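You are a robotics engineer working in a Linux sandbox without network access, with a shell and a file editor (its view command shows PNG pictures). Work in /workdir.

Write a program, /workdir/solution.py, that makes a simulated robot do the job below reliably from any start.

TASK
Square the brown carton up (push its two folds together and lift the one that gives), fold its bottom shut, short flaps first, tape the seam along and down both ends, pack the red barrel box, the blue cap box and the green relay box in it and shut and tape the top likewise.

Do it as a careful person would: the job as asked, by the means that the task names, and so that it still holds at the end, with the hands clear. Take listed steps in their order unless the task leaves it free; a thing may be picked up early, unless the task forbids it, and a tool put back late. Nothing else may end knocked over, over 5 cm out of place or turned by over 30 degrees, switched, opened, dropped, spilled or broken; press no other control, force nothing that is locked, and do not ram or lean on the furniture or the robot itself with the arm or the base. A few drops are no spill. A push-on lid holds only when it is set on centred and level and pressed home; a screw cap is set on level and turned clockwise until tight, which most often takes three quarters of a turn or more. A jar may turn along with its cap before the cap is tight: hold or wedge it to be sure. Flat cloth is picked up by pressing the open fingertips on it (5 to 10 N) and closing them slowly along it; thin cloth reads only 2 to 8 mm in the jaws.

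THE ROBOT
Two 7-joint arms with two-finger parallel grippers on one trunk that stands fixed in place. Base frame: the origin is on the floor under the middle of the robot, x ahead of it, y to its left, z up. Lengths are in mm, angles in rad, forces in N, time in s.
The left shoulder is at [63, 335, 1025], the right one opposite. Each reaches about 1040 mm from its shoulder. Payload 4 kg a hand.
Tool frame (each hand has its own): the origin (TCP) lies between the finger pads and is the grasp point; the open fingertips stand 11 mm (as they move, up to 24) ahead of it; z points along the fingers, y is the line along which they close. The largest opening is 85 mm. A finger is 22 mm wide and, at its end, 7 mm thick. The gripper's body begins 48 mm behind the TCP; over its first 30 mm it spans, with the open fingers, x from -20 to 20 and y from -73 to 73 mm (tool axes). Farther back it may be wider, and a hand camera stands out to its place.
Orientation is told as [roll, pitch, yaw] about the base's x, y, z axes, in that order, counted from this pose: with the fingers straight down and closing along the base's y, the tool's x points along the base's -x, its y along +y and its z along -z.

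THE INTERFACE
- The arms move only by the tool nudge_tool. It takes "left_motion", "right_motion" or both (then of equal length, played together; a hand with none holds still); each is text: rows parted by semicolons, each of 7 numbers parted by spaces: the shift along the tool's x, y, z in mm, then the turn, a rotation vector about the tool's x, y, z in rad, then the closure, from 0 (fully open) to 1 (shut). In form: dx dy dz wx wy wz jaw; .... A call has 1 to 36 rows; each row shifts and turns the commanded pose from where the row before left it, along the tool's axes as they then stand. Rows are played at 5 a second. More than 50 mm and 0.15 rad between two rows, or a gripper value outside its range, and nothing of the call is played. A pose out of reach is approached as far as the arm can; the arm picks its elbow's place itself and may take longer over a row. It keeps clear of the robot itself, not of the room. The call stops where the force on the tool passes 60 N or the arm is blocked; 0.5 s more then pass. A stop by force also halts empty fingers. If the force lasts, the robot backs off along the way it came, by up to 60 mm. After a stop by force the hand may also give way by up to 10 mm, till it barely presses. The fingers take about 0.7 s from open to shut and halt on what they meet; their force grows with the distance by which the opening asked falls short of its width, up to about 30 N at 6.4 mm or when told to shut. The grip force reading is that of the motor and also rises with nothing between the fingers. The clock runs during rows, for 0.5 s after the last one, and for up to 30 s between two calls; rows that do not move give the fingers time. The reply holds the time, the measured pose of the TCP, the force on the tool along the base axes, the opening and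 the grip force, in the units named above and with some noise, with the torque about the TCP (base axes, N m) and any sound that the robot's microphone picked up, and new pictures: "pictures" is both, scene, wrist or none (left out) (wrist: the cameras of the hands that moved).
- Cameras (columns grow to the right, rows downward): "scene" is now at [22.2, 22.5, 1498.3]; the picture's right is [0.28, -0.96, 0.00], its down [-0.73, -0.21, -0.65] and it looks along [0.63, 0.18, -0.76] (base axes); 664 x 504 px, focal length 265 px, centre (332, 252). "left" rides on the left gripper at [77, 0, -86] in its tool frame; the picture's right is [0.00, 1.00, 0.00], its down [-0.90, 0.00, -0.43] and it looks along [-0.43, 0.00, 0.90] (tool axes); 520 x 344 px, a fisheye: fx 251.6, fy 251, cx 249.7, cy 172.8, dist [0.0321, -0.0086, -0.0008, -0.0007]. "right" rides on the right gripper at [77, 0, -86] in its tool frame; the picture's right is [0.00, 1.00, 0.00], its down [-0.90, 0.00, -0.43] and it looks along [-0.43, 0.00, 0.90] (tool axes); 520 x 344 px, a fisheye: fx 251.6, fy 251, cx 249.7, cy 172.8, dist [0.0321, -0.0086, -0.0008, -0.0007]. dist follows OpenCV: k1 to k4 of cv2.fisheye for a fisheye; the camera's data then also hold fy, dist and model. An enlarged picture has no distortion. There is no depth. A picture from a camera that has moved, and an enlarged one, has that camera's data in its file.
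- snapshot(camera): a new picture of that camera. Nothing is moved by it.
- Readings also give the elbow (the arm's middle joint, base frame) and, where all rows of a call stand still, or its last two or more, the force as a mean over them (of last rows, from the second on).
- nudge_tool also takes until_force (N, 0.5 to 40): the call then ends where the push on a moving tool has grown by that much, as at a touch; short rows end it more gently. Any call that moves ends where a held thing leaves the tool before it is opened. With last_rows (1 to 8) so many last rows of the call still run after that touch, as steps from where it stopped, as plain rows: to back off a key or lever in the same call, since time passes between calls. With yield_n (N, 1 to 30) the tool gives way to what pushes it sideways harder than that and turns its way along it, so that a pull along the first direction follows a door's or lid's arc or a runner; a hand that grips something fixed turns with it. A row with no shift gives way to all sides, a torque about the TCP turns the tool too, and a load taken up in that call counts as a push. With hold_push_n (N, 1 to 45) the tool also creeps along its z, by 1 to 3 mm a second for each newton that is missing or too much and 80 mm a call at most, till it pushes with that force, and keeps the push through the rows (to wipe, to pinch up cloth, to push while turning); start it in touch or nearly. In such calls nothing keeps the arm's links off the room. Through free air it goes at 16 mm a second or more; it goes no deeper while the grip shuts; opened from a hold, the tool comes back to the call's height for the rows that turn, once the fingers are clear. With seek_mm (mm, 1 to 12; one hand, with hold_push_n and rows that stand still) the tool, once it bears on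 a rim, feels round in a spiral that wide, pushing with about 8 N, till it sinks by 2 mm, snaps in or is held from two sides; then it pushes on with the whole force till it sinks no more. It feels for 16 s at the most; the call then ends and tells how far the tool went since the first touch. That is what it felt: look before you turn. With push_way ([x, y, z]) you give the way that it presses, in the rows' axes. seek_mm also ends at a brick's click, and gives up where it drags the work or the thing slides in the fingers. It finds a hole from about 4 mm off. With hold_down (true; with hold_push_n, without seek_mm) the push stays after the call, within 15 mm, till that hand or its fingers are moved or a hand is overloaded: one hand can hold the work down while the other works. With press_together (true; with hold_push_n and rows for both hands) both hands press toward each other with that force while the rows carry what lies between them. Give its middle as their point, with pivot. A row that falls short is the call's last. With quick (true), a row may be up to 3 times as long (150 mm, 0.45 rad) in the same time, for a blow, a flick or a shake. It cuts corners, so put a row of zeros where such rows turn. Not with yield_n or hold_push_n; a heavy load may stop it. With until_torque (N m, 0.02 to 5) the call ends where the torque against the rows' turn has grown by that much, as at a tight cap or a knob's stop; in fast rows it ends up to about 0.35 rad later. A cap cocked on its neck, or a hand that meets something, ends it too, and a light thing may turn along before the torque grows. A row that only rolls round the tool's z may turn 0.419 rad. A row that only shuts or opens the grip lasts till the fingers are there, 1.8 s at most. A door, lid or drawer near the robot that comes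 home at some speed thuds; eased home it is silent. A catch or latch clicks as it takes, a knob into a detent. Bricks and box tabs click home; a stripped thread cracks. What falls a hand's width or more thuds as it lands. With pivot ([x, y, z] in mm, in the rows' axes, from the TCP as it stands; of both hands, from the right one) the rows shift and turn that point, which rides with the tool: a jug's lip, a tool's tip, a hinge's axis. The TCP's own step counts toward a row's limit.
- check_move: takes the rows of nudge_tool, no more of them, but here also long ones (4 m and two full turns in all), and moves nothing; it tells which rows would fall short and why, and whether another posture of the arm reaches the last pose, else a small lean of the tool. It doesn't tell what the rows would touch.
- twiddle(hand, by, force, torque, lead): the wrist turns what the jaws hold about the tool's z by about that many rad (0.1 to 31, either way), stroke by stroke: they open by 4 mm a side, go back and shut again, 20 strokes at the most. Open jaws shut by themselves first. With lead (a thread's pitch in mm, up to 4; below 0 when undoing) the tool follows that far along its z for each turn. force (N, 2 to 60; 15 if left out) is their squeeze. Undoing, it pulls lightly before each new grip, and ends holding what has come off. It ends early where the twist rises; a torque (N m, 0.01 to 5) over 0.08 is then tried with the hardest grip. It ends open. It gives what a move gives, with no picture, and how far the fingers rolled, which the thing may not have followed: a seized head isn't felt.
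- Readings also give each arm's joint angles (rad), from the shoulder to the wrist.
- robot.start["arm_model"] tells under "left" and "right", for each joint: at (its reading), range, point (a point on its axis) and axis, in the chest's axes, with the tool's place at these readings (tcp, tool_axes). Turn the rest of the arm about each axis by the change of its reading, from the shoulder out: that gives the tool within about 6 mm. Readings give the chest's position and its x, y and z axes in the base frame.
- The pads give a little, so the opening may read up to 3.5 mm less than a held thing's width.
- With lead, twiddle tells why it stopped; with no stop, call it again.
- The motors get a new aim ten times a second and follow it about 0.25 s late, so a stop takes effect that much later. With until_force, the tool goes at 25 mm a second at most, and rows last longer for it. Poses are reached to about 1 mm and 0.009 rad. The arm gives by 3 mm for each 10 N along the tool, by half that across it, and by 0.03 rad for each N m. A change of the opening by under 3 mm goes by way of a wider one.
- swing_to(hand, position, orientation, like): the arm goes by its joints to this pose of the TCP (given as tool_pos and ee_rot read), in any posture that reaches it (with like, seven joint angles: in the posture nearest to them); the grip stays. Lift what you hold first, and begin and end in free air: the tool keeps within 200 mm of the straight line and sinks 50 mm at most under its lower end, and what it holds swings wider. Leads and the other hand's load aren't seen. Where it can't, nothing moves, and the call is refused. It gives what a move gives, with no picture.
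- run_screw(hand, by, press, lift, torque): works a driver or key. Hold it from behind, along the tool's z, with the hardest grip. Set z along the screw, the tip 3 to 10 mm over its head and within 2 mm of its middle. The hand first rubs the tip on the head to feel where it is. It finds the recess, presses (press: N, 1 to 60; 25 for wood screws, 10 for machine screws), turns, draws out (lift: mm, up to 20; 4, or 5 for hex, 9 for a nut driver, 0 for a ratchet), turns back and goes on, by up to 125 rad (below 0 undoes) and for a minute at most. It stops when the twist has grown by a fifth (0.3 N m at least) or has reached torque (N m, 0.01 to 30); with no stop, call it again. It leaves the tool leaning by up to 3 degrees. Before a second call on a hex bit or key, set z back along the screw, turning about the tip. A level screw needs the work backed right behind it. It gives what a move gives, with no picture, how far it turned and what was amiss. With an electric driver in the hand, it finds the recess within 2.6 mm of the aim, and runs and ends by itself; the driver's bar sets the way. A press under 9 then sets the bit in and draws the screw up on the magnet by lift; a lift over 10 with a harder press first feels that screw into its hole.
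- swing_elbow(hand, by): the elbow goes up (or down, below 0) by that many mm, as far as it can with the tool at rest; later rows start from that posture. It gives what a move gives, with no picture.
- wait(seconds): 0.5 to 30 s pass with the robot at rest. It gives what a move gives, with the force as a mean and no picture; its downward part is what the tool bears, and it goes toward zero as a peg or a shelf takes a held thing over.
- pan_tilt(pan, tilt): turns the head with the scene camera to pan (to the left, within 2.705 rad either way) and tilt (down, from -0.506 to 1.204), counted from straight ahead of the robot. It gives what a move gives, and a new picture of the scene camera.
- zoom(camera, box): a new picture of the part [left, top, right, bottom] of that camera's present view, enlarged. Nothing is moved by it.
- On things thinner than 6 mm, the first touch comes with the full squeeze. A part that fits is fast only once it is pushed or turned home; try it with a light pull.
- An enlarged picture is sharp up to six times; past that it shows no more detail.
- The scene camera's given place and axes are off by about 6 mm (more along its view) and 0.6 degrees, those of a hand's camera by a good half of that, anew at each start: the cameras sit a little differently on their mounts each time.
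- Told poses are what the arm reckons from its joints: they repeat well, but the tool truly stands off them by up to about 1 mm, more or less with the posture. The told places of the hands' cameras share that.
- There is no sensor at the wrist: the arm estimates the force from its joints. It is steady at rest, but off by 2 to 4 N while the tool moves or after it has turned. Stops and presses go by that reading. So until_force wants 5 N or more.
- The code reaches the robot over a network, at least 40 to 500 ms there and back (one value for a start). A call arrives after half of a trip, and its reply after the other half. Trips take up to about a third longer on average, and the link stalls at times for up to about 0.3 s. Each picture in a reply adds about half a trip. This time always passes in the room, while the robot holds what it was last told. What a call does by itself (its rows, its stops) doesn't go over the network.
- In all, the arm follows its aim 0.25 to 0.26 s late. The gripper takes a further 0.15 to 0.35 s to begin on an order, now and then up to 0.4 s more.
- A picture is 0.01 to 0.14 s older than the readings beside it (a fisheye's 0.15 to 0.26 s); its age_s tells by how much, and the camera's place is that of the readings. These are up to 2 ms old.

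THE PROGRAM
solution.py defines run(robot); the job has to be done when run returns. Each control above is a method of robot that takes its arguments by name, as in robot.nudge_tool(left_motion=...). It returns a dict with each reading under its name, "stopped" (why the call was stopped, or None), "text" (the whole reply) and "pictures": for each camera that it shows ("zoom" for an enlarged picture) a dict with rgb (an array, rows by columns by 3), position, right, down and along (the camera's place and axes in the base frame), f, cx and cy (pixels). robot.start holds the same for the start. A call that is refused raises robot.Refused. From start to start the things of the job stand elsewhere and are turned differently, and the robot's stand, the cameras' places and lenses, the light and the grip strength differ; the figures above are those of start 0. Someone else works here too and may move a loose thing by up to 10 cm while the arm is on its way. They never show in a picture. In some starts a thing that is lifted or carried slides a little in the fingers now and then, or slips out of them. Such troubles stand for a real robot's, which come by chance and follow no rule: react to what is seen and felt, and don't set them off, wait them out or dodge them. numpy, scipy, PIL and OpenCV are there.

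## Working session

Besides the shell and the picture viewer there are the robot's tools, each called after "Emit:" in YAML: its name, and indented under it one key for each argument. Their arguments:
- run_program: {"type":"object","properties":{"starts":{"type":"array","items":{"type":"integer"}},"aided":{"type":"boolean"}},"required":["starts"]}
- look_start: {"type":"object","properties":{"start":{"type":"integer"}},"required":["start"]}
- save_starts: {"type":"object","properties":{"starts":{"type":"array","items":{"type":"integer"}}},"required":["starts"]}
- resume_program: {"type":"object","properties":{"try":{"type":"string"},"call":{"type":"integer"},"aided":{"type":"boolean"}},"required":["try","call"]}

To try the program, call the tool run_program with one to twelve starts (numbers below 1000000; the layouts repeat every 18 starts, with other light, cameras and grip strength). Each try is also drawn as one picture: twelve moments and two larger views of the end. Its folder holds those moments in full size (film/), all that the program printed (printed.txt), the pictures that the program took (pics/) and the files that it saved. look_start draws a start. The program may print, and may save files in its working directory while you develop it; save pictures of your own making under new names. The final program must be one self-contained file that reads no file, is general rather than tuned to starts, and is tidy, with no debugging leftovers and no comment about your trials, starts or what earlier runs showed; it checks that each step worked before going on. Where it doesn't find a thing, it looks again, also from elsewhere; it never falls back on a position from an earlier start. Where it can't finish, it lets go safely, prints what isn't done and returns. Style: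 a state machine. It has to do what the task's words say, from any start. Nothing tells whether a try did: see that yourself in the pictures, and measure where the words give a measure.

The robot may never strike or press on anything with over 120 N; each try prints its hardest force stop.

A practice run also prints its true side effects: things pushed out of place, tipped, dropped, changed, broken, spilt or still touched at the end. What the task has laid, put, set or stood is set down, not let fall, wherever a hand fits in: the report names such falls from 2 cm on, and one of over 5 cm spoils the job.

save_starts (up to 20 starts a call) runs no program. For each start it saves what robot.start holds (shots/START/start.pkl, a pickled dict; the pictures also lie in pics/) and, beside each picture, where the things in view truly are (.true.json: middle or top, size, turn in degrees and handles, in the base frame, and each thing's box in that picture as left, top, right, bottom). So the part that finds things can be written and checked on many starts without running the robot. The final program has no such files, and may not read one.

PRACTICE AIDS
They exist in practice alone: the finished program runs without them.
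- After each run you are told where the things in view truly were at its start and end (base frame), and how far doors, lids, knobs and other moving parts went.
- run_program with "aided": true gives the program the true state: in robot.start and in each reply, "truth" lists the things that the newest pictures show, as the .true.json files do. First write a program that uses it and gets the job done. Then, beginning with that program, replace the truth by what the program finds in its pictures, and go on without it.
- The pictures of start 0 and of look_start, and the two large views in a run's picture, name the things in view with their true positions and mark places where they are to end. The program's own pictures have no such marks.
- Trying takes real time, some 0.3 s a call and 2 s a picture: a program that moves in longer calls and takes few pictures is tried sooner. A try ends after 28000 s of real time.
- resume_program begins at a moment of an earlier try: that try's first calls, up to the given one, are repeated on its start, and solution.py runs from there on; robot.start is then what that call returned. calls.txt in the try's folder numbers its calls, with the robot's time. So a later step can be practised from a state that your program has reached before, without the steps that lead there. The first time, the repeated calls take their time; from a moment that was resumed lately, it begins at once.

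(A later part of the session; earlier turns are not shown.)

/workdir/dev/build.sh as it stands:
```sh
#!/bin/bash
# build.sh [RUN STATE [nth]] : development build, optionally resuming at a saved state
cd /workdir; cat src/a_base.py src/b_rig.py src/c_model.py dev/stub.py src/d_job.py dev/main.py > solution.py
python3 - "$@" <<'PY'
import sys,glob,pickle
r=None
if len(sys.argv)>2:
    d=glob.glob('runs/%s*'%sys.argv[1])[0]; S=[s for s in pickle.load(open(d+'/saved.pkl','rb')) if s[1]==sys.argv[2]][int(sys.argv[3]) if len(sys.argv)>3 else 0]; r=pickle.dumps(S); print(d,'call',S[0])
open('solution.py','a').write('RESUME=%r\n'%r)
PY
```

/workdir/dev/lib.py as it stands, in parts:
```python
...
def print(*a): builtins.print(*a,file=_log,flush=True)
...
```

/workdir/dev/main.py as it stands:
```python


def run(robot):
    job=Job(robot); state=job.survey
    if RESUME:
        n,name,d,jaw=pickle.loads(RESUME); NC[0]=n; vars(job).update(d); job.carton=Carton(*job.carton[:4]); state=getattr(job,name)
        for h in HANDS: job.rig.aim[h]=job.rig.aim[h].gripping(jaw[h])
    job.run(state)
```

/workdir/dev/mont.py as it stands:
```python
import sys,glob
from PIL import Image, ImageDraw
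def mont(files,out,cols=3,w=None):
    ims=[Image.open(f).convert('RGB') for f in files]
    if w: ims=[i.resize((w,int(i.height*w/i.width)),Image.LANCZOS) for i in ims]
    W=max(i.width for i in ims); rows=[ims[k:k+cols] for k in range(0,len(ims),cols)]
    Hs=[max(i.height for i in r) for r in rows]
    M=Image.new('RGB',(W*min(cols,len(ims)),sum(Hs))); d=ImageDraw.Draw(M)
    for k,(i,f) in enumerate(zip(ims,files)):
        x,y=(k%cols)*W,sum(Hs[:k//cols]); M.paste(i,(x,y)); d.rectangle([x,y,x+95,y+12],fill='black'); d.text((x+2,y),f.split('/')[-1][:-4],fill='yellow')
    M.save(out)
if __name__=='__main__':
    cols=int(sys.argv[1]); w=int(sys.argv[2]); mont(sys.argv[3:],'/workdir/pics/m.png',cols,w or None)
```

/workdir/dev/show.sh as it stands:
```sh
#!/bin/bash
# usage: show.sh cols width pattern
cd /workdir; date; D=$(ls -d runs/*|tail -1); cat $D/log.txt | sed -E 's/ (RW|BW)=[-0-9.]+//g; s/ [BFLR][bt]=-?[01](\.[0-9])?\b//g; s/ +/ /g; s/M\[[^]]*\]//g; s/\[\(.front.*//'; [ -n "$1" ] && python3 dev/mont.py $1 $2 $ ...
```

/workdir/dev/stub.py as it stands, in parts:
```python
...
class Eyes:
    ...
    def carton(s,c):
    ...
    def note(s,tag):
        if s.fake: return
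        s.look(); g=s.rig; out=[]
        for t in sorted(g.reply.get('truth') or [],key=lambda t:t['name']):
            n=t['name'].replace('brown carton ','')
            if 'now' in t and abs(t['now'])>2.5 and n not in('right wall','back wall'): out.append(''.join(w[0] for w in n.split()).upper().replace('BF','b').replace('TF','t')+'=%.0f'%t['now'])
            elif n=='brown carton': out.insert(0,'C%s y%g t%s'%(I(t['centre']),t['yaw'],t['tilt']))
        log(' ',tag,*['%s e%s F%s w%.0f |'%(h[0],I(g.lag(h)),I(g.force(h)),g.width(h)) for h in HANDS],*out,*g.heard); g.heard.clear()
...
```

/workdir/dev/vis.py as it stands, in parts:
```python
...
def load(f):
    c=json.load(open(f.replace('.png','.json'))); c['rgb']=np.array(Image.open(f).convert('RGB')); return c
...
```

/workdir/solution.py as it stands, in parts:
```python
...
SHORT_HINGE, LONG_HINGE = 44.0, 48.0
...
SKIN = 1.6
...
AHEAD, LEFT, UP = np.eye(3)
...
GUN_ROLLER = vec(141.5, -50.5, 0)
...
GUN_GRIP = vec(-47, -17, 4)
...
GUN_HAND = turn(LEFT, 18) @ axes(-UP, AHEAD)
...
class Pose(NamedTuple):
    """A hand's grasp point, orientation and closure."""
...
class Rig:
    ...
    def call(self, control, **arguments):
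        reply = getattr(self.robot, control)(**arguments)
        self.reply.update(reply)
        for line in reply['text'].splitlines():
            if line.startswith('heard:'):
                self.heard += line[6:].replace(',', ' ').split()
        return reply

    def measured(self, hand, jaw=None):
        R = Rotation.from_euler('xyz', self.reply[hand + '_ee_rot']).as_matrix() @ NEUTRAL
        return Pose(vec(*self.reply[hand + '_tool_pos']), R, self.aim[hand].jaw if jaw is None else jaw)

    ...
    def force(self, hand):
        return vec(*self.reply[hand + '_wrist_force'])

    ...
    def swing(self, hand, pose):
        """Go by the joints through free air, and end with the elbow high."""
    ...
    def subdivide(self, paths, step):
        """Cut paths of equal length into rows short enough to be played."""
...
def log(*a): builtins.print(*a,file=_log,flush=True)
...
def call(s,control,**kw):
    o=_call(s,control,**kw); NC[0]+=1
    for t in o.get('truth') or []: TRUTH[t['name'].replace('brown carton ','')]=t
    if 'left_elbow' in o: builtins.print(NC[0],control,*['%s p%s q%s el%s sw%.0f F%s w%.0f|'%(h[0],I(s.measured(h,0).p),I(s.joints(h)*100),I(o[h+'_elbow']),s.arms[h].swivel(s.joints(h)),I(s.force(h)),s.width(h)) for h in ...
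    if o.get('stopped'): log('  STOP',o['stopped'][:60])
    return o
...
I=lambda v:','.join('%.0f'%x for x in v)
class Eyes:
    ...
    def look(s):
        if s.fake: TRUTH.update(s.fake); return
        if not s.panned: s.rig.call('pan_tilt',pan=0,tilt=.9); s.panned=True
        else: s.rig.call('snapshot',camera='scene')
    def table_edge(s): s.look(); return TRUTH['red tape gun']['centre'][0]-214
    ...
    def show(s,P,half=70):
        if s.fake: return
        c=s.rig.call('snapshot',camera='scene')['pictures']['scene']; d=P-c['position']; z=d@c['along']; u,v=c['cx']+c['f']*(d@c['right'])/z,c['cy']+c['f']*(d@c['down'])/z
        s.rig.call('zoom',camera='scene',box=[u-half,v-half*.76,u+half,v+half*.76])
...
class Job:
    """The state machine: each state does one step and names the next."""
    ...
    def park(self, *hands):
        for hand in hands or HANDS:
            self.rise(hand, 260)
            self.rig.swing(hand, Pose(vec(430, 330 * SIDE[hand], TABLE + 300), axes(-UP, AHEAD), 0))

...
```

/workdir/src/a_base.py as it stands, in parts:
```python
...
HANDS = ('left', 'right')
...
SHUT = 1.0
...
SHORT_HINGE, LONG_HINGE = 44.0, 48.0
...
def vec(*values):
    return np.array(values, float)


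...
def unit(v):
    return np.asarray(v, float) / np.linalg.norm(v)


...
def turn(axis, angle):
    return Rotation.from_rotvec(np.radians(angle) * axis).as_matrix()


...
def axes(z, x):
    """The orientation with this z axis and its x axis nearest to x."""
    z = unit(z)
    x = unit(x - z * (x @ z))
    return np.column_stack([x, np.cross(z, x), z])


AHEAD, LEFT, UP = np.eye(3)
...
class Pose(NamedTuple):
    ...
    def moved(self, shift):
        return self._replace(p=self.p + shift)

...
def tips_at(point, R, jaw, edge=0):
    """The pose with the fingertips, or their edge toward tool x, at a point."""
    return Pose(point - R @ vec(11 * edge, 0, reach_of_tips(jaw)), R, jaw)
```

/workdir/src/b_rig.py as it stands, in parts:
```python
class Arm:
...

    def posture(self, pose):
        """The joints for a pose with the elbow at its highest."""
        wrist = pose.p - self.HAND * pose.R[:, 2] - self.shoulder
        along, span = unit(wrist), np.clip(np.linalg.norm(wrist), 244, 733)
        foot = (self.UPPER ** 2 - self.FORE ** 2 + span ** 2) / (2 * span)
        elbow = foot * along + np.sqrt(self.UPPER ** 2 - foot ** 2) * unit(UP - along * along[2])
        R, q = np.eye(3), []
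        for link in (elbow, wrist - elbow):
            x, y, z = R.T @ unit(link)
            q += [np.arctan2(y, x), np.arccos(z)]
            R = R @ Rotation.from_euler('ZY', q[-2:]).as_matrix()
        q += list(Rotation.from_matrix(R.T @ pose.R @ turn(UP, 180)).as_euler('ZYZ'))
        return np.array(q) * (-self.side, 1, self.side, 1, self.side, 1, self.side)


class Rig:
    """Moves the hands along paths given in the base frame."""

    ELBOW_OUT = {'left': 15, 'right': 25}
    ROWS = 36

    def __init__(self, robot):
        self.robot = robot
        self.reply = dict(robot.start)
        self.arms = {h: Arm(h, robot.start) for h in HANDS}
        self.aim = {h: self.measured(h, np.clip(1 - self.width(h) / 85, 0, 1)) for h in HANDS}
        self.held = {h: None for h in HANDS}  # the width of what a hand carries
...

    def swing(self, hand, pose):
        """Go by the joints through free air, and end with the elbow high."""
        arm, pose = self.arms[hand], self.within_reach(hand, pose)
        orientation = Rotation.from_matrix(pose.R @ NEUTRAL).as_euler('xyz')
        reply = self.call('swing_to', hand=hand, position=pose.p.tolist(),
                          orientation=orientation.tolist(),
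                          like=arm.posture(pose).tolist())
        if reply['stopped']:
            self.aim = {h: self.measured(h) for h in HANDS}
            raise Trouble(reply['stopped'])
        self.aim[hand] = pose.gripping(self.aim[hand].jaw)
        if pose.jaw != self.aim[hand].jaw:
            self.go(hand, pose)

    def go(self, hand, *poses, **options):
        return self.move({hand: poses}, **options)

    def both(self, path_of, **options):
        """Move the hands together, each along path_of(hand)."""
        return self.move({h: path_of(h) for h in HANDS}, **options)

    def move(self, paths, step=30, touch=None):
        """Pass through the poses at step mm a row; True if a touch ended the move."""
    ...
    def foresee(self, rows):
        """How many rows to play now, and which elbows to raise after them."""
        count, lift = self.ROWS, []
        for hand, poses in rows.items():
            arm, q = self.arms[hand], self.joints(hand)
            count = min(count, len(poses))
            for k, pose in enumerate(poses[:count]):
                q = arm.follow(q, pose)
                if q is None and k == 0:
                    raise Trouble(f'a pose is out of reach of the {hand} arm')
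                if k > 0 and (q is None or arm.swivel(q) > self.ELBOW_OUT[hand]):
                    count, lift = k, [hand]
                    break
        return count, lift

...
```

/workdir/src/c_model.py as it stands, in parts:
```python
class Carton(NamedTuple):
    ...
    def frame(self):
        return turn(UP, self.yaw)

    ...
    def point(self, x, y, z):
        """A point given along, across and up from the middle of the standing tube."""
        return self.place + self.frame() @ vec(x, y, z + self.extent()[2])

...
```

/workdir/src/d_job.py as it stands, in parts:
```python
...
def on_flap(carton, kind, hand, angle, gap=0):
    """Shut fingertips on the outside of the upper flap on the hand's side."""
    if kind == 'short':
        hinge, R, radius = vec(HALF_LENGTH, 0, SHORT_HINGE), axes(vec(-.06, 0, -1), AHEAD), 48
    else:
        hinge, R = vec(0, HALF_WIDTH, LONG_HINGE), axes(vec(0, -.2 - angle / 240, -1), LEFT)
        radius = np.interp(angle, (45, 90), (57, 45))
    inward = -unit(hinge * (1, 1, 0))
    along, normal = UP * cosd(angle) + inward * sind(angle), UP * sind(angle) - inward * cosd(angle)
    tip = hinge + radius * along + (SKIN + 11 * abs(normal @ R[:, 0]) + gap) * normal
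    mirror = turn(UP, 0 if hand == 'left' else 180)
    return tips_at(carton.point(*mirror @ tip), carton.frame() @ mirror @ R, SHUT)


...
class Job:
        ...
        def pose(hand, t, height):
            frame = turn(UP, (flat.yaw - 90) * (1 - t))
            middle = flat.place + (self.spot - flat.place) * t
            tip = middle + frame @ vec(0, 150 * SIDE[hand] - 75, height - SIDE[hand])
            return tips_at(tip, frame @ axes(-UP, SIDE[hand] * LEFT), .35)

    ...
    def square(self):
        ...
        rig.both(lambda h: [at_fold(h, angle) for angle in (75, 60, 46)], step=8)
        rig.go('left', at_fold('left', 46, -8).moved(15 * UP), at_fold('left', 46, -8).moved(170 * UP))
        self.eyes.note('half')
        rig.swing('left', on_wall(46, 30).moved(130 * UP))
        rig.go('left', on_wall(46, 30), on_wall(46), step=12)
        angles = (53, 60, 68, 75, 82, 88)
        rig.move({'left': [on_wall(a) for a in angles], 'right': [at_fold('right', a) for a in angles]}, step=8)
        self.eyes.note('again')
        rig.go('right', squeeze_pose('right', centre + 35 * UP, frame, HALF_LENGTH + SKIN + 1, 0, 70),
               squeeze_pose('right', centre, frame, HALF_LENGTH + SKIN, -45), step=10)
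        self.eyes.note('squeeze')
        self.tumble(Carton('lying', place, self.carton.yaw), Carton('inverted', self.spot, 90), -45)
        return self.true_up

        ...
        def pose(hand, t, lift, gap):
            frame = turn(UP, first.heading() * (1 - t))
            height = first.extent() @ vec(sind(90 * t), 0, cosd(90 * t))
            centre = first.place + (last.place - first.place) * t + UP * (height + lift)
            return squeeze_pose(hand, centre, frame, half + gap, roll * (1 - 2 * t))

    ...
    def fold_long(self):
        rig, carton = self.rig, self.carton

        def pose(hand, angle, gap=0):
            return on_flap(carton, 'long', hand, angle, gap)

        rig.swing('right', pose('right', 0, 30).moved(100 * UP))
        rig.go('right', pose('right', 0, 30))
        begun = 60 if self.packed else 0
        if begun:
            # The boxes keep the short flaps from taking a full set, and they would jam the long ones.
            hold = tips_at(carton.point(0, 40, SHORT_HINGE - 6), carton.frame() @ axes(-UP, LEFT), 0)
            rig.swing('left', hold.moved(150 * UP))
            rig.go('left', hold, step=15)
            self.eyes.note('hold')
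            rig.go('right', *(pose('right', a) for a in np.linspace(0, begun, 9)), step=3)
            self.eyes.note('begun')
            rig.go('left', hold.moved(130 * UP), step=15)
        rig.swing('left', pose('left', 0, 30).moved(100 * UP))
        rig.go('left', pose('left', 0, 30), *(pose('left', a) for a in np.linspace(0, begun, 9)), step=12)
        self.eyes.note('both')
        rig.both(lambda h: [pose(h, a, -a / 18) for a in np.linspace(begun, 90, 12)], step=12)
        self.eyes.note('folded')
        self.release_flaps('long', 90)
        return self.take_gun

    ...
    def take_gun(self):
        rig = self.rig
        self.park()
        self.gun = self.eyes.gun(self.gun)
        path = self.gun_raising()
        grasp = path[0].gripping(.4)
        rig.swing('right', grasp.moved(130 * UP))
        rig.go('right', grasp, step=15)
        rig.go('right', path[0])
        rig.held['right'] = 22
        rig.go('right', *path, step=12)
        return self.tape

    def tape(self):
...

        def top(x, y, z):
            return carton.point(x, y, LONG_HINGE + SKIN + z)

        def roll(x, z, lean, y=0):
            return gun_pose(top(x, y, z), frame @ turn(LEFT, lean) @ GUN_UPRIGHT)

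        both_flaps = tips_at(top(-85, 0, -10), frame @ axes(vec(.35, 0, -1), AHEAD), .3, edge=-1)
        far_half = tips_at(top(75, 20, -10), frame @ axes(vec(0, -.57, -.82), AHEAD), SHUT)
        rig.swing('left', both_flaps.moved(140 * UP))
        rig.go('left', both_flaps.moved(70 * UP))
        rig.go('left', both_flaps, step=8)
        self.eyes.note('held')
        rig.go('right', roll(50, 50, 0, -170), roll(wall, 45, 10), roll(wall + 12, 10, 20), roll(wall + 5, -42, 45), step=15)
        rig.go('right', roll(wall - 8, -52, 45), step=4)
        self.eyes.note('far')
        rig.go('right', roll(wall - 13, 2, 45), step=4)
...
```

```bash
cd /workdir && dev/show.sh | sed -E 's/ [BFLR]b=9[01]//g'
```

```text
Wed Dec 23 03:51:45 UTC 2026
== fold_short call 272 t=609
 folded l e0,-2,2 F4,-4,1 w0 | r e0,3,2 F3,1,8 w0 | C405,-56,790 y90 t90 Lt=125 LW=88 Rt=126
 released l e-0,0,0 F4,-3,-3 w0 | r e0,0,-0 F1,1,1 w0 | C405,-56,790 y90 t90 Lt=76 LW=88 Rt=76
== turn_to_tape call 283 t=648
 pinched l e-0,0,0 F3,-2,-2 w4 | r e0,0,-0 F2,1,1 w4 | C405,-56,790 y90 t90 Lt=76 LW=88 Rt=76
 turned l e-0,1,-0 F6,-1,-3 w43 | r e-0,-0,0 F3,1,3 w43 | C473,24,790 y3 t90 Lt=76 LW=88 Rt=76
== fold_long call 294 t=674
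 hold l e0,0,0 F4,-1,0 w85 | r e0,-0,-0 F2,0,1 w0 | C473,24,790 y3 t90 Lt=96 LW=88 Rt=97
 begun l e0,0,1 F4,-1,-1 w85 | r e0,-0,0 F3,-2,4 w0 | C470,77,790 y3 t90 Bt=5 Lt=96 LW=88 Rt=97
 both l e0,1,-0 F4,-2,-2 w0 | r e-0,0,0 F2,-0,3 w0 | C470,79,790 y3 t90 Lt=76 LW=88 Rt=76
 folded l e0,1,-1 F5,-2,-4 w0 | r e-0,0,-0 F2,2,2 w0 | C469,83,790 y3 t90 Lt=76 LW=88 Rt=76
 released l e0,1,0 F4,-2,-4 w0 | r e-0,0,0 F2,-0,2 w0 | C469,83,790 y3 t90 Lt=76 LW=88 Rt=76
== take_gun call 314 t=731
gun [559.0, -431.0, 769.0] 9.0
== tape call 327 t=766
seen upright [-3.5 59.5 0. ] yaw 3.3 shear -2.3
 held l e-0,-0,2 F6,-4,1 w60 | r e1,-1,0 F1,1,-3 w22 | C469,83,790 y3 t90 Lt=101 LW=88 Rt=76
 far l e-1,-0,1 F5,-3,0 w60 | r e1,-0,0 F0,-2,-4 w22 | C408,111,790 y30 t90 Lt=101 LW=88 Rt=76
 far top l e-0,0,1 F6,-3,1 w60 | r e1,-0,1 F1,-1,-6 w22 | C407,111,790 y30 t90 Lt=101 LW=88 Rt=76
 half l e-5,-1,1 F-4,-4,1 w60 | r e6,-1,4 F13,2,-2 w23 | C315,71,789 y43 t89 Lt=76 LW=88 Rt=74
 near top l e-1,0,-0 F6,-2,-4 w0 | r e1,-0,1 F2,-0,-3 w22 | C361,190,790 y14 t90 Lt=75 LW=88 Rt=61
 near l e-1,0,0 F7,-2,-3 w0 | r e0,1,0 F2,2,-1 w22 | C364,194,790 y8 t90 Lt=75 LW=88 Rt=61
 cut -33 l e-1,0,0 F6,-3,-4 w0 | r e1,0,1 F0,1,-4 w22 | C364,194,790 y8 t90 Lt=75 LW=88 Rt=61
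== lay_gun_down call 366 t=849
seen upright [-99.5 112. 0. ] yaw 7.9 shear -1.8
```

```bash
cd /workdir
python3 - <<'E'
p='/workdir/src/d_job.py'; s=open(p).read()
s=s.replace("hold = tips_at(carton.point(0, 40, SHORT_HINGE - 6), carton.frame() @ axes(-UP, LEFT), 0)","hold = tips_at(carton.place + carton.frame() @ vec(0, 28, 43.2 - 8), carton.frame() @ axes(-UP, LEFT), .75)")
s=s.replace("hold.moved(150 * UP)","hold.moved(190 * UP)").replace("rig.go('left', hold, step=15)","rig.go('left', hold.moved(70 * UP))\n            rig.go('left', hold, step=6)").replace("hold.moved(130 * UP), step=15","hold.moved(180 * UP), step=15")
open(p,'w').write(s)
E
dev/build.sh 041 fold_long
```

```text
runs/041_start3 call 294
```

Emit:
resume_program:
  try: "041_start3"
  call: 294
  aided: true

```text
start 3: the program ran to its end; ended at 880 s after 83 calls; force stops 0; side effects: none; picture: runs/042_start3/film.png
truly, at the start (base frame, mm): brown carton middle [538.0, 5.0, 742.0], turned -93.0 degrees; red barrel box middle [413.0, 304.0, 755.0], turned -98.0 degrees; brown carton inside top [496.0, 7.0, 818.0], turned -93.0 degrees; blue cap box middle [616.0, 315.0, 758.0], turned 71.0 degrees; green relay box middle [580.0, 183.0, 756.0], turned -177.0 degrees; brown carton back wall middle [530.0, -145.0, 751.0], turned to 178.0 degrees (shut 90.0, open 0.0); brown carton back top flap middle [617.0, -149.0, 751.0], turned to 0.0 degrees (shut 90.0, open 0.0); brown carton back bottom flap middle [444.0, -141.0, 751.0], turned to 0.0 degrees (shut 90.0, open 0.0); brown carton left wall middle [540.0, 40.0, 748.0], turned to 2.0 degrees (shut 90.0, open 0.0); brown carton front top flap middle [624.0, 1.0, 742.0], turned to 0.0 degrees (shut 90.0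, open 0.0); brown carton front bottom flap middle [452.0, 9.0, 742.0], turned to 0.0 degrees (shut 90.0, open 0.0); brown carton left top flap middle [622.0, 36.0, 748.0], turned to 0.0 degrees (shut 90.0, open 0.0); brown carton left bottom flap middle [457.0, 44.0, 748.0], turned to 0.0 degrees (shut 90.0, open 0.0); leaflet middle [857.0, -103.0, 873.0], turned -84.0 degrees; red tape gun middle [559.0, -431.0, 769.0], turned 10.0 degrees
truly, at the end (base frame, mm): brown carton middle [478.0, 5.0, 790.0], turned 3.0 degrees; red barrel box middle [405.0, -74.0, 762.0], turned 95.0 degrees; brown carton back top flap middle [489.0, -110.0, 838.0], turned to 90.2 degrees (shut 90.0, open 0.0); brown carton back wall middle [491.0, -148.0, 790.0], turned to 92.2 degrees (shut 90.0, open 0.0); red tape gun middle [560.0, -432.0, 769.0], turned 9.0 degrees; brown carton left top flap middle [411.0, -74.0, 834.0], turned to 90.0 degrees (shut 90.0, open 0.0); brown carton right top flap middle [558.0, -70.0, 834.0], turned to 90.0 degrees (shut 90.0, open 0.0); brown carton left wall middle [373.0, -77.0, 790.0], turned to 87.8 degrees (shut 90.0, open 0.0); brown carton front top flap middle [480.0, -33.0, 838.0], turned to 90.3 degrees (shut 90.0, open 0.0); brown carton left bottom flap middle [411.0, -74.0, 745.0], turned to 89.7 degrees (shut 90.0, open 0.0); brown carton right wall middle [596.0, -67.0, 790.0], turned to 87.8 degrees (shut 90.0, open 0.0)
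truly, parts that move: brown carton back wall turns from 90 (shut) to 0 (open) degrees: 178 at the start, 92.1 to 178 on the way, 92.2 at the end; brown carton back top flap turns from 90 (shut) to 0 (open) degrees: 0 at the start, -1.5 to 90.3 on the way, 90.2 at the end; brown carton back bottom flap turns from 90 (shut) to 0 (open) degrees: 0 at the start, 0 to 90.1 on the way, 90 at the end; brown carton left wall turns from 90 (shut) to 0 (open) degrees: 2 at the start, 2 to 87.9 on the way, 87.8 at the end; brown carton front top flap turns from 90 (shut) to 0 (open) degrees: 0 at the start, -0.1 to 90.3 on the way, 90.3 at the end; brown carton front bottom flap turns from 90 (shut) to 0 (open) degrees: 0 at the start, 0 to 90.2 on the way, 90 at the end; brown carton left top flap turns from 90 (shut) to 0 (open) degrees: 0 at the start, 0 to 125.7 on the way, 90 at the end; brown carton left bottom flap turns from 90 (shut) to 0 (open) degrees: 0 at the start, 0 to 89.9 on the way, 89.7 at the end
```

```bash
cd /workdir && dev/show.sh 1 664 zoom | sed -E 's/ [BFLR]b=9[01]//g'
```

```text
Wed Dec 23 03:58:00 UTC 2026
== fold_long call 294 t=674
 hold l e-0,0,5 F1,-0,9 w21 | r e-1,-0,0 F2,-0,1 w0 | C473,24,790 y3 t90 Lt=99 LW=88 Rt=100
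 begun l e1,0,5 F3,0,6 w21 | r e1,0,2 F3,-1,6 w0 | C473,25,790 y3 t90 Bt=58 Lt=99 LW=88 Rt=100
 both l e2,0,5 F4,1,4 w0 | r e1,-1,1 F2,-3,5 w0 | C476,6,790 y3 t90 Bt=66 Ft=46 Lt=88 LW=88 Rt=89
 folded l e2,-4,10 F5,-5,11 w0 | r e0,3,5 F3,3,12 w0 | C476,6,790 y3 t90 Bt=90 Ft=79 Lt=90 LW=88 Rt=90
 released l e-0,1,-0 F4,-2,-3 w0 | r e0,0,0 F2,1,3 w0 | C476,6,790 y3 t90 Bt=53 Ft=48 Lt=88 LW=88 Rt=89
== take_gun call 315 t=734
gun [559.0, -431.0, 769.0] 9.0
== tape call 328 t=769
seen upright [ 2.5 -17.5 0. ] yaw 2.8 shear -2.0
 held l e0,-2,10 F4,-3,14 w58 | r e1,-0,0 F1,0,-4 w22 | C476,6,790 y3 t90 Bt=90 Ft=90 Lt=90 LW=88 Rt=90
 far l e0,-2,10 F4,-2,14 w58 | r e3,-1,3 F9,0,-2 w22 | C476,6,790 y3 t90 Bt=90 Ft=90 Lt=90 LW=88 Rt=90 rip snap rip
 far top l e-1,-2,10 F4,-3,15 w58 | r e4,-1,2 F9,-0,-6 w22 | C476,5,791 y2 t90 Bt=90 Ft=90 Lt=90 LW=88 Rt=90 snap rip rip
 half l e-0,-2,10 F5,-3,14 w58 | r e1,1,6 F4,0,5 w22 | C476,5,790 y2 t90 Bt=90 Ft=90 Lt=90 LW=88 Rt=90 rip rip rip
 STOP stopped in row 3 (left hand): the held thing left the tool; 
 near top l e-0,1,11 F3,2,17 w0 | r e-0,1,6 F3,1,10 w22 | C476,5,790 y2 t90 Bt=90 Ft=90 Lt=90 LW=88 Rt=90 rip rip rip rip
 near l e4,-0,11 F7,-2,16 w0 | r e-5,0,1 F-7,2,-1 w22 | C480,4,790 y3 t90 Bt=90 Ft=90 Lt=90 LW=88 Rt=90 rip rip snap rip
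 cut -41 l e4,-0,11 F7,-2,16 w0 | r e-0,0,-0 F-2,0,-3 w22 | C480,4,790 y3 t90 Bt=90 Ft=90 Lt=90 LW=88 Rt=90 rip snap
== lay_gun_down call 364 t=851
seen upright [ 2. -1. 0.] yaw 2.8 shear -2.0
```

View /workdir/pics/m.png

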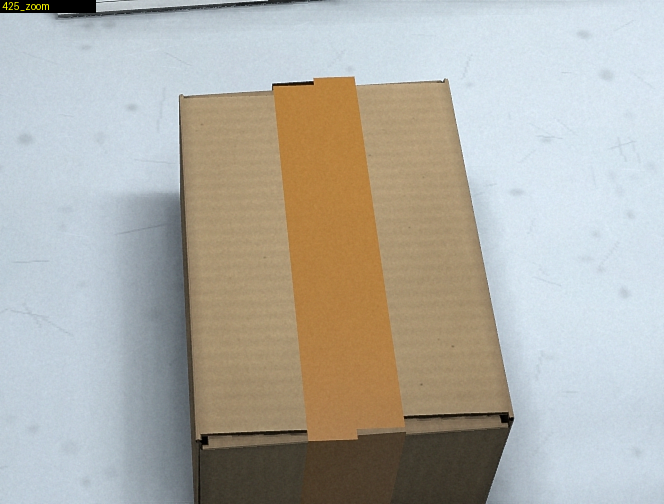

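```bash
cd /workdir && grep -rh "heard" runs/0[23]*/log.txt runs/0[23]*/printed.txt | cut -c1-220 | head -8; python3 - <<'E'
import pickle
S=pickle.load(open('/workdir/runs/033_start2/states.pkl','rb'))
print(type(S)); 
S=list(S.values()) if isinstance(S,dict) else S
for o in S:
    if 'snap' in o.get('text',''): print(o['text'][:900]); print(o.keys()); break
E
```

```text
  ! ['heard: rip, rip']
  ! ['heard: rip']
  ! ['heard: rip']
  ! ['heard: rip']
  ! ['heard: rip']
  ! ['heard: rip']
  ! ['heard: rip']
  ! ['heard: rip, rip']
<class 'list'>
time_s: 207.4
left_tool_pos: [577.3, 50.6, 928.2]
left_ee_rot: [0.005, -0.618, -1.576]
left_wrist_force: [2.4, 0.5, 13.4]
left_ft_torque: [0.15, 0.29, -0.51]
left_width: 85.6
left_finger_force: 1.4
left_joint angles: [0.265, 0.675, 0.129, 1.478, -0.824, 1.047, -1.285]
left_elbow: [316.1, 266.0, 1352.0]
right_tool_pos: [454.2, -4.9, 1113.6]
right_ee_rot: [-2.267, -1.099, -2.393]
right_wrist_force: [-2.7, 0.6, -0.8]
right_ft_torque: [0.27, -0.2, -0.55]
right_width: 22.0
right_finger_force: 24.0
right_joint angles: [-0.239, 0.885, -0.461, 1.918, -1.511, 1.536, -0.035]
right_elbow: [372.8, -413.1, 1293.9]
right joints allow a turn about the tool's z of: [2.967, -3.142]
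chest position: [-0.2, 0.1, 1025.0]
chest axes: [[1.0, 0.0, 0.0002], [0.0, 1.0, 0.0], [-0.0002, 0.0, 1.0]]
head pan, tilt: [0.209, 0.878]
heard: snap, rip, rip
dict_keys(['stopped', 'text', 'time_s', 'left_tool_pos', 'left_ee_rot', 'left_wrist_force', 'left_ft_torque', 'left_width', 'left_finger_force', 'left_joint angles', 'left_elbow', 'right_tool_pos', 'right_ee_rot', 'right_wrist_force', 'right_ft_torque', 'right_width', 'right_finger_force', 'right_joint angles', 'right_elbow', 'chest position', 'chest axes', 'head pan, tilt', 'taken', 'truth', 'arm_model', "right joints allow a turn about the tool's z of", 'right hand out of reach, approached as far as the arm can', 'heard', "left joints allow a turn about the tool's z of", 'stopped in row 3 (left hand)'])
```

```bash
cd /workdir
cat > dev/x_tape.py <<'E'

_tape=Job.tape
def tape(self):
    rig=self.rig; go=rig.go
    def slow(hand,*poses,step=30,**kw):
        if hand=='left' or step==15: return go(hand,*poses,step=step,**kw)
        for p in rig.subdivide({hand:poses},5)[hand]:
            n=len(rig.heard); go(hand,p)
            if rig.heard[n:]:
                m=rig.measured(hand); G=m.R@GUN_HAND.T; c=self.carton; r=c.frame().T@(m.p+G@(GUN_ROLLER-GUN_GRIP)-c.point(0,0,LONG_HINGE+SKIN))
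                log('    ',rig.heard[n:],I(r),'F',I(rig.force(hand)))
    rig.go=slow; self.eyes.note=lambda t:log(' ',t); r=_tape(self); rig.go=go; r()
    c=self.carton
    rig.swing('left',Pose(c.point(200,0,130),c.frame()@axes(vec(-.1,-.3,-1),AHEAD),0)); rig.call('snapshot',camera='left')
    self.park(); self.eyes.show(c.point(-113,0,0),35)
Job.tape=tape
E
dev/build.sh 042 tape; cat dev/x_tape.py >> solution.py
```

```text
runs/042_start3 call 328
```

Emit:
resume_program:
  try: "042_start3"
  call: 328
  aided: true

```text
start 3: the program crashed; ended at 1015 s after 229 calls; force stops 0; side effects: none; picture: runs/043_start3/film.png
truly, at the start (base frame, mm): brown carton middle [538.0, 5.0, 742.0], turned -93.0 degrees; red barrel box middle [413.0, 304.0, 755.0], turned -98.0 degrees; brown carton inside top [496.0, 7.0, 818.0], turned -93.0 degrees; blue cap box middle [616.0, 315.0, 758.0], turned 71.0 degrees; green relay box middle [580.0, 183.0, 756.0], turned -177.0 degrees; brown carton back wall middle [530.0, -145.0, 751.0], turned to 178.0 degrees (shut 90.0, open 0.0); brown carton back top flap middle [617.0, -149.0, 751.0], turned to 0.0 degrees (shut 90.0, open 0.0); brown carton back bottom flap middle [444.0, -141.0, 751.0], turned to 0.0 degrees (shut 90.0, open 0.0); brown carton left wall middle [540.0, 40.0, 748.0], turned to 2.0 degrees (shut 90.0, open 0.0); brown carton front top flap middle [624.0, 1.0, 742.0], turned to 0.0 degrees (shut 90.0, open 0.0); brown carton front bottom flap middle [452.0, 9.0, 742.0], turned to 0.0 degrees (shut 90.0, open 0.0); brown carton left top flap middle [622.0, 36.0, 748.0], turned to 0.0 degrees (shut 90.0, open 0.0); brown carton left bottom flap middle [457.0, 44.0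, 748.0], turned to 0.0 degrees (shut 90.0, open 0.0); leaflet middle [857.0, -103.0, 873.0], turned -84.0 degrees; red tape gun middle [559.0, -431.0, 769.0], turned 10.0 degrees
truly, at the end (base frame, mm): brown carton middle [477.0, 4.0, 790.0], turned 2.0 degrees; brown carton right top flap middle [557.0, -71.0, 834.0], turned to 90.0 degrees (shut 90.0, open 0.0); brown carton right wall middle [595.0, -69.0, 790.0], turned to 87.8 degrees (shut 90.0, open 0.0); brown carton back top flap middle [487.0, -111.0, 838.0], turned to 89.9 degrees (shut 90.0, open 0.0); brown carton front top flap middle [479.0, -35.0, 838.0], turned to 90.3 degrees (shut 90.0, open 0.0); leaflet middle [857.0, -103.0, 873.0], turned -84.0 degrees; brown carton back wall middle [489.0, -150.0, 790.0], turned to 92.2 degrees (shut 90.0, open 0.0); brown carton left top flap middle [409.0, -75.0, 834.0], turned to 90.0 degrees (shut 90.0, open 0.0); red tape gun middle [562.0, -432.0, 769.0], turned 9.0 degrees; brown carton left bottom flap middle [409.0, -75.0, 745.0], turned to 89.7 degrees (shut 90.0, open 0.0); brown carton left wall middle [371.0, -77.0, 790.0], turned to 87.8 degrees (shut 90.0, open 0.0)
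truly, parts that move: brown carton back wall turns from 90 (shut) to 0 (open) degrees: 178 at the start, 92.1 to 178 on the way, 92.2 at the end; brown carton back top flap turns from 90 (shut) to 0 (open) degrees: 0 at the start, 0 to 90.3 on the way, 89.9 at the end; brown carton back bottom flap turns from 90 (shut) to 0 (open) degrees: 0 at the start, 0 to 90.1 on the way, 90 at the end; brown carton left wall turns from 90 (shut) to 0 (open) degrees: 2 at the start, 2 to 87.9 on the way, 87.8 at the end; brown carton front top flap turns from 90 (shut) to 0 (open) degrees: 0 at the start, 0 to 90.4 on the way, 90.3 at the end; brown carton front bottom flap turns from 90 (shut) to 0 (open) degrees: 0 at the start, 0 to 90.1 on the way, 90 at the end; brown carton left top flap turns from 90 (shut) to 0 (open) degrees: 0 at the start, 0 to 99.1 on the way, 90 at the end; brown carton left bottom flap turns from 90 (shut) to 0 (open) degrees: 0 at the start, 0 to 89.8 on the way, 89.7 at the end
Traceback (most recent call last):
  File "solution.py", line 800, in run
    job.run(state)
    ~~~~~~~^^^^^^^
  File "solution.py", line 792, in run
    state = state()
  File "solution.py", line 816, in tape
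    self.park(); self.eyes.show(c.point(-113,0,0),35)
    ~~~~~~~~~^^
  File "solution.py", line 445, in park
    self.rise(hand, 260)
    ~~~~~~~~~^^^^^^^^^^^
  File "solution.py", line 451, in rise
    self.rig.go(hand, aim.moved(UP * (TABLE + height - aim.p[2])))
    ~~~~~~~~~~~^^^^^^^^^^^^^^^^^^^^^^^^^^^^^^^^^^^^^^^^^^^^^^^^^^^
  File "solution.py", line 236, in go
    return self.move({hand: poses}, **options)
           ~~~~~~~~~^^^^^^^^^^^^^^^^^^^^^^^^^^
  File "solution.py", line 247, in move
    count, lift = self.foresee(rows)
                  ~~~~~~~~~~~~^^^^^^
  File "solution.py", line 303, in foresee
    raise Trouble(f'a pose is out of reach of the {hand} arm')
<run_path>.Trouble: a pose is out of reach of the left arm
```

```bash
cd /workdir && dev/show.sh; D=$(ls -d runs/*|tail -1); python3 dev/mont.py 2 520 $(ls $D/pics/*left.png|tail -1) $(ls $D/pics/*zoom.png|tail -1)
```

```text
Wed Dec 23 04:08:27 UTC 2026
== tape call 328 t=769
seen upright [ 2.5 -17.5 0. ] yaw 2.8 shear -2.0
 held
 ['rip'] 124,-2,-53 F 8,0,-4
 far
 ['snap', 'rip'] 121,-1,-43 F 9,1,-6
 ['rip'] 121,-1,-34 F 8,0,-5
 ['rip'] 120,-1,-9 F 10,1,-7
 far top
 ['rip'] 102,-0,12 F 1,0,3
 ['rip'] 85,2,11 F 4,1,11
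 ['rip'] 66,2,11 F 4,1,11
 ['rip'] 47,2,12 F 5,2,12
 ['rip'] 27,3,11 F 3,1,12
 ['rip'] 13,3,12 F 3,1,13
 half
 STOP stopped in row 3 (left hand): the held thing left the tool; 
 ['rip'] -10,2,11 F 4,1,7
 ['rip'] -28,2,12 F 5,0,12
 ['rip'] -42,2,12 F 3,-0,10
 ['rip'] -65,2,11 F 4,1,12
 ['rip'] -80,3,12 F 4,0,12
 ['rip'] -100,3,12 F 4,0,12
 near top
 ['rip'] -124,1,-15 F -6,1,0
 ['rip'] -121,2,-22 F -8,2,-2
 ['rip'] -121,2,-40 F -10,1,-1
 ['snap', 'rip'] -120,1,-49 F -9,2,-0
 near
 ['rip'] -118,2,-56 F -8,2,-3
 ['snap'] -118,-1,-56 F -2,0,-3
 cut -41
seen upright [ 0.5 -2.5 0. ] yaw 2.0 shear -2.4
```

View /workdir/pics/m.png

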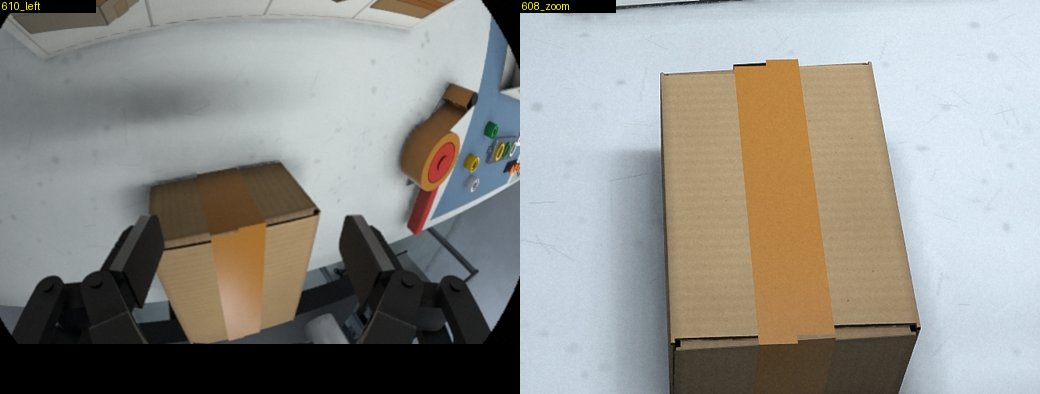

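```bash
cd /workdir
python3 - <<'E'
p='/workdir/src/b_rig.py'; s=open(p).read()
a=s.index("    def posture(self, pose):"); b=s.index("        q += list(Rotation.from_matrix(R.T")
s=s[:a]+'''    def posture(self, pose, swivel=0):
        """The joints for a pose with the elbow leaning so far outward."""
        wrist = pose.p - self.HAND * pose.R[:, 2] - self.shoulder
        along, span = unit(wrist), np.clip(np.linalg.norm(wrist), 244, 733)
        foot = (self.UPPER ** 2 - self.FORE ** 2 + span ** 2) / (2 * span)
        out = turn(along, -self.side * swivel) @ unit(UP - along * along[2])
        elbow = foot * along + np.sqrt(self.UPPER ** 2 - foot ** 2) * out
        R, q = np.eye(3), []
        for link in (elbow, wrist - elbow):
            x, y, z = R.T @ unit(link)
            sign = 1 if q or x > 0 else -1
            q += [np.arctan2(sign * y, sign * x), sign * np.arccos(z)]
            R = R @ Rotation.from_euler('ZY', q[-2:]).as_matrix()
'''+s[b:]
s=s.replace("def swing(self, hand, pose):","def swing(self, hand, pose, swivel=0):").replace("arm.posture(pose).tolist","arm.posture(pose, swivel).tolist").replace("'right': 25}","'right': 60}")
open(p,'w').write(s)
p='/workdir/src/d_job.py'; s=open(p).read()
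s=s.replace("rig.swing('right', grasp.moved(130 * UP))","rig.swing('right', grasp.moved(130 * UP), swivel=30)")
s=s.replace("frame @ axes(vec(0, -.57, -.82), AHEAD), SHUT)","axes(vec(-.12, -.5, -.85), frame @ AHEAD), SHUT)")
s=s.replace("""            rig.go('left', hold.moved(180 * UP), step=15)
        rig.swing('left', pose('left', 0, 30).moved(100 * UP))
        rig.go('left', pose('left', 0, 30), *(pose('left', a) for a in np.linspace(0, begun, 9)), step=12)
        self.eyes.note('both')
        rig.both(lambda h: [pose(h, a, -a / 18) for a in np.linspace(begun, 90, 12)], step=12)
""","""            rig.go('left', hold.moved(180 * UP), step=15)
            rig.go('right', *(pose('right', a, (begun - a) / 4) for a in np.linspace(begun, 90, 5)), step=12)
        rig.swing('left', pose('left', 0, 30).moved(100 * UP))
        rig.go('left', pose('left', 0, 30))
        rig.move({h: [pose(h, a, -a / 18) for a in np.linspace(0, 90, 12)] for h in HANDS[:1 if begun else 2]}, step=12)
""")
open(p,'w').write(s)
E
time python3 dev/sim.py; grep -n "" src/d_job.py | sed -n 255,335p | cut -c1-110 | grep "rig\.\(go\|swing\)"
```

```text
0 n285/7  j6r=-67(square:128) lim6r=2(lay_gun_down:314) gap=-8(fold_long:232) leaf=8(tape:285)
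1 n279/4  j6r=-80(square:128) lim6r=0(lay_gun_down:314) gap=-8(fold_long:232) leaf=-7(tape:285) handle_x=41(tape:299)
2 n286/7  j6r=-67(square:128) lim6r=2(lay_gun_down:314) gap=-8(fold_long:232)
3 n30/3 FAIL square a pose is out of reach of the right arm line [115, 130] j6r=-86(square:128)
4 n31/3 FAIL square a pose is out of reach of the right arm line [115, 130] j6r=-86(square:128)
5 n30/3 FAIL square a pose is out of reach of the right arm line [115, 130] j6r=-86(square:128)
6 n30/3 FAIL square a pose is out of reach of the right arm line [115, 130] j6r=-96(square:128)
7 n30/3 FAIL square a pose is out of reach of the right arm line [115, 130] j6r=-86(square:128)
8 n281/5  j6l=4(pack:351) j6r=-81(square:128) lim6r=0(lay_gun_down:314) gap=-8(fold_long:232) wall=27(survey:41) leaf=-7(tape:285) handle_x=41(tape:299)
9 n30/3 FAIL square a pose is out of reach of the right arm line [115, 130] j6r=-86(square:128)
10 n30/3 FAIL square a pose is out of reach of the right arm line [115, 130] j6r=-76(square:112)
11 n283/6  near=10(tape:299) j6r=-80(square:128) lim6r=0(lay_gun_down:314) gap=-8(fold_long:232) leaf=14(tape:285)
12 n31/3 FAIL square a pose is out of reach of the right arm line [115, 130] j6r=-86(square:128)
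13 n31/3 FAIL square a pose is out of reach of the right arm line [115, 130] j6r=-96(square:128)
14 n31/3 FAIL square a pose is out of reach of the right arm line [115, 130] j6r=-86(square:128)
15 n30/3 FAIL square a pose is out of reach of the right arm line [115, 130] j6r=-87(square:128)
16 n31/3 FAIL square a pose is out of reach of the right arm line [115, 130] j6r=-96(square:128)
17 n30/3 FAIL square a pose is out of reach of the right arm line [115, 130] j6r=-86(square:128)
260:        rig.swing('right', grasp.moved(130 * UP), swivel=30)
261:        rig.go('right', grasp, step=15)
262:        rig.go('right', path[0])
264:        rig.go('right', *path, step=12)
281:        rig.swing('left', both_flaps.moved(140 * UP))
282:        rig.go('left', both_flaps.moved(70 * UP))
283:        rig.go('left', both_flaps, step=8)
285:        rig.go('right', roll(50, 50, 0, -170), roll(wall, 45, 10), roll(wall + 12, 10, 20), roll(wall + 5,
286:        rig.go('right', roll(wall - 8, -52, 45), step=4)
288:        rig.go('right', roll(wall - 13, 2, 45), step=4)
290:        rig.go('right', roll(wall + 2, 0, 40), roll(wall + 2, 12, 15), roll(118, 18, 0), roll(103, 18, -8)
291:        rig.go('right', roll(103, 6, -8), roll(10, 6, -8), step=6)
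293:        rig.go('right', roll(10, 11, -8))
294:        rig.go('left', both_flaps.moved(40 * UP), both_flaps.moved(frame @ vec(0, 90, 50)), far_half.moved
295:        rig.go('right', roll(10, 6, -8), roll(-60, 6, -8), step=6)
296:        rig.go('left', far_half.moved(frame @ vec(0, 40, 45)), far_half.moved(20 * UP), far_half, step=12)
297:        rig.go('right', roll(-104, 6, -8), step=6)
299:        rig.go('right', roll(-106, 17, -8), roll(-120, 15, -50), roll(-wall - 4, 5, -72), roll(-wall - 4, 
300:        rig.go('right', roll(9 - wall, -13, -72), roll(13 - wall, -48, -72), step=4)
304:            rig.go('right', roll(6 - wall, -54, lean))
308:        rig.go('right', roll(-wall - 30, -50, lean), roll(-wall - 30, -40, -20, -140), step=15)
309:        rig.go('left', far_half.moved(100 * UP), step=15)
314:        rig.go('right', *path, step=12)
316:        rig.go('right', path[-1].gripping(.4))
317:        rig.go('right', path[-1].gripping(.4).moved(120 * UP))
327:            rig.swing(hand, squeeze_pose(hand, first.place + 230 * UP, frame, half + 60, 0))
real	0m11.962s
user	0m22.338s
sys	0m0.251s
```

```bash
cd /workdir && python3 - <<'E'
p='/workdir/src/b_rig.py'; s=open(p).read()
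s=s.replace("    ELBOW_OUT = {'left': 15, 'right': 60}\n","")
s=s.replace("""            count = min(count, len(poses))
""","""            count, most = min(count, len(poses)), 60 if hand == 'right' and self.held[hand] else 15
""").replace("self.ELBOW_OUT[hand]","most")
open(p,'w').write(s)
p='/workdir/src/d_job.py'; s=open(p).read()
s=s.replace("HALF_LENGTH + SKIN + 1, 0, 70)","HALF_LENGTH + SKIN + 1, -18, 70)").replace("-.2 - angle / 240","-np.interp(angle, (0, 60), (.2, .58))")
s=s.replace("roll(-wall - 30, -40, -20, -140), step=15)","roll(-wall, 40, -20, -140), step=15)")
open(p,'w').write(s)
E
time python3 dev/sim.py
```

```text
0 n298/12  j6r=3(square:112) gap=-3(fold_long:230) leaf=8(tape:285)
1 n28/3 FAIL square a pose is out of reach of the right arm line [112] j6r=-8(square:112)
2 n299/12  j6r=3(square:112) gap=-3(fold_long:230)
3 n293/9  near=10(tape:299) j6r=2(square:112) gap=-3(fold_long:230) leaf=5(tape:285)
4 n290/7  near=10(tape:299) j6r=2(square:112) gap=-3(fold_long:230) leaf=-3(tape:285)
5 n287/6  j6r=2(square:112) gap=-3(fold_long:230) leaf=15(tape:285) handle_x=41(tape:299)
6 n36/6 FAIL square a pose is out of reach of the right arm line [115, 130] j6r=-100(square:128)
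7 n290/7  j6l=3(fold_long:236) near=6(turn_over:327) j6r=2(square:112) lim6r=1(tape:308) gap=-3(fold_long:230) handle_x=8(tape:299)
8 n28/3 FAIL square a pose is out of reach of the right arm line [112] j6r=-8(square:112) wall=27(survey:41)
9 n291/8  near=10(tape:299) j6r=2(square:112) gap=-3(fold_long:230)
10 n129/6 FAIL turn_over a pose is out of reach of the left arm line [328] lim6l=6(turn_over:328) lim6r=0(take_gun:264) gap=3(tape:294)
11 n28/3 FAIL square a pose is out of reach of the right arm line [112] j6r=-8(square:112)
12 n290/7  near=10(tape:299) j6r=2(square:112) gap=-3(fold_long:230)
13 n37/6 FAIL square a pose is out of reach of the right arm line [115, 130] j6r=-100(square:128)
14 n291/7  j6l=3(fold_long:236) near=6(turn_over:327) j6r=2(square:112) lim6r=1(tape:308) gap=-3(fold_long:230) leaf=-3(tape:285) handle_x=8(tape:299)
15 n295/11  gap=-3(fold_long:230) leaf=8(tape:285)
16 n37/6 FAIL square a pose is out of reach of the right arm line [115, 130] j6r=-100(square:128)
17 n289/7  near=10(tape:299) j6r=2(square:112) gap=-3(fold_long:230) leaf=18(tape:285)
real	0m24.986s
user	0m46.456s
sys	0m0.232s
```

```bash
cd /workdir && python3 dev/sim.py 1; tail -7 /tmp/trace.txt | sed -E 's/ l p[^|]*\|//'; python3 dev/sim.py 6; tail -11 /tmp/trace.txt | sed -E 's/ l p[^|]*\|//'
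```

```text
1 n28/3 FAIL square a pose is out of reach of the right arm line [112] j6r=-8(square:112)
22 nudge_tool r p478,-181,858 q35,54,1,179,-1,80,-190 el158,-260,1428 sw0 F0,0,0 w85|
23 nudge_tool r p478,-181,858 q35,54,1,179,-1,80,-190 el158,-260,1428 sw0 F0,0,0 w85|
24 nudge_tool r p478,-82,884 q54,58,1,162,-1,95,-210 el158,-260,1428 sw0 F0,0,0 w85|
25 nudge_tool r p486,-83,863 q14,50,-34,207,-24,18,-169 el158,-260,1428 sw10 F0,0,0 w85|
26 swing_elbow r p486,-83,863 q31,47,-11,208,-73,23,-123 el158,-260,1428 sw4 F0,0,0 w85|
27 nudge_tool r p486,-84,854 q-10,59,-63,218,-87,-8,-93 el158,-260,1428 sw20 F0,0,0 w85|
28 swing_elbow r p486,-84,854 q39,49,5,219,138,-29,302 el158,-260,1428 sw-1 F0,0,0 w85|
6 n36/6 FAIL square a pose is out of reach of the right arm line [115, 130] j6r=-100(square:128)
26 swing_elbow r p486,-133,863 q15,45,-14,213,-85,26,-99 el210,-297,1417 sw4 F0,0,0 w85|
27 nudge_tool r p486,-134,854 q-34,61,-76,222,-110,-8,-56 el210,-297,1417 sw25 F0,0,0 w85|
28 swing_elbow r p486,-134,854 q-34,61,-76,222,-110,-8,-56 el210,-297,1417 sw25 F0,0,0 w85|
29 nudge_tool r p487,-134,846 q-60,91,-113,230,-91,-43,-53 el210,-297,1417 sw47 F0,0,0 w85|
30 swing_elbow r p487,-134,846 q-18,59,-44,231,69,-31,-227 el210,-297,1417 sw15 F0,0,0 w85|
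31 nudge_tool r p487,-135,820 q-23,91,-23,245,80,-100,-184 el210,-297,1417 sw12 F0,0,0 w85|
32 nudge_tool r p487,-129,822 q-21,90,-24,245,78,-100,-184 el210,-297,1417 sw12 F0,0,0 w85|
33 nudge_tool r p487,-129,846 q-26,76,-32,240,89,-77,-210 el210,-297,1417 sw14 F0,0,0 w85|
34 swing_elbow r p487,-129,846 q-9,73,-8,240,97,-91,-224 el210,-297,1417 sw4 F0,0,0 w85|
35 nudge_tool r p488,-129,869 q-18,60,-21,226,139,-64,-285 el210,-297,1417 sw8 F0,0,0 w85|
36 swing_elbow r p488,-129,869 q-6,59,-5,226,140,-73,-287 el210,-297,1417 sw2 F0,0,0 w85|
```

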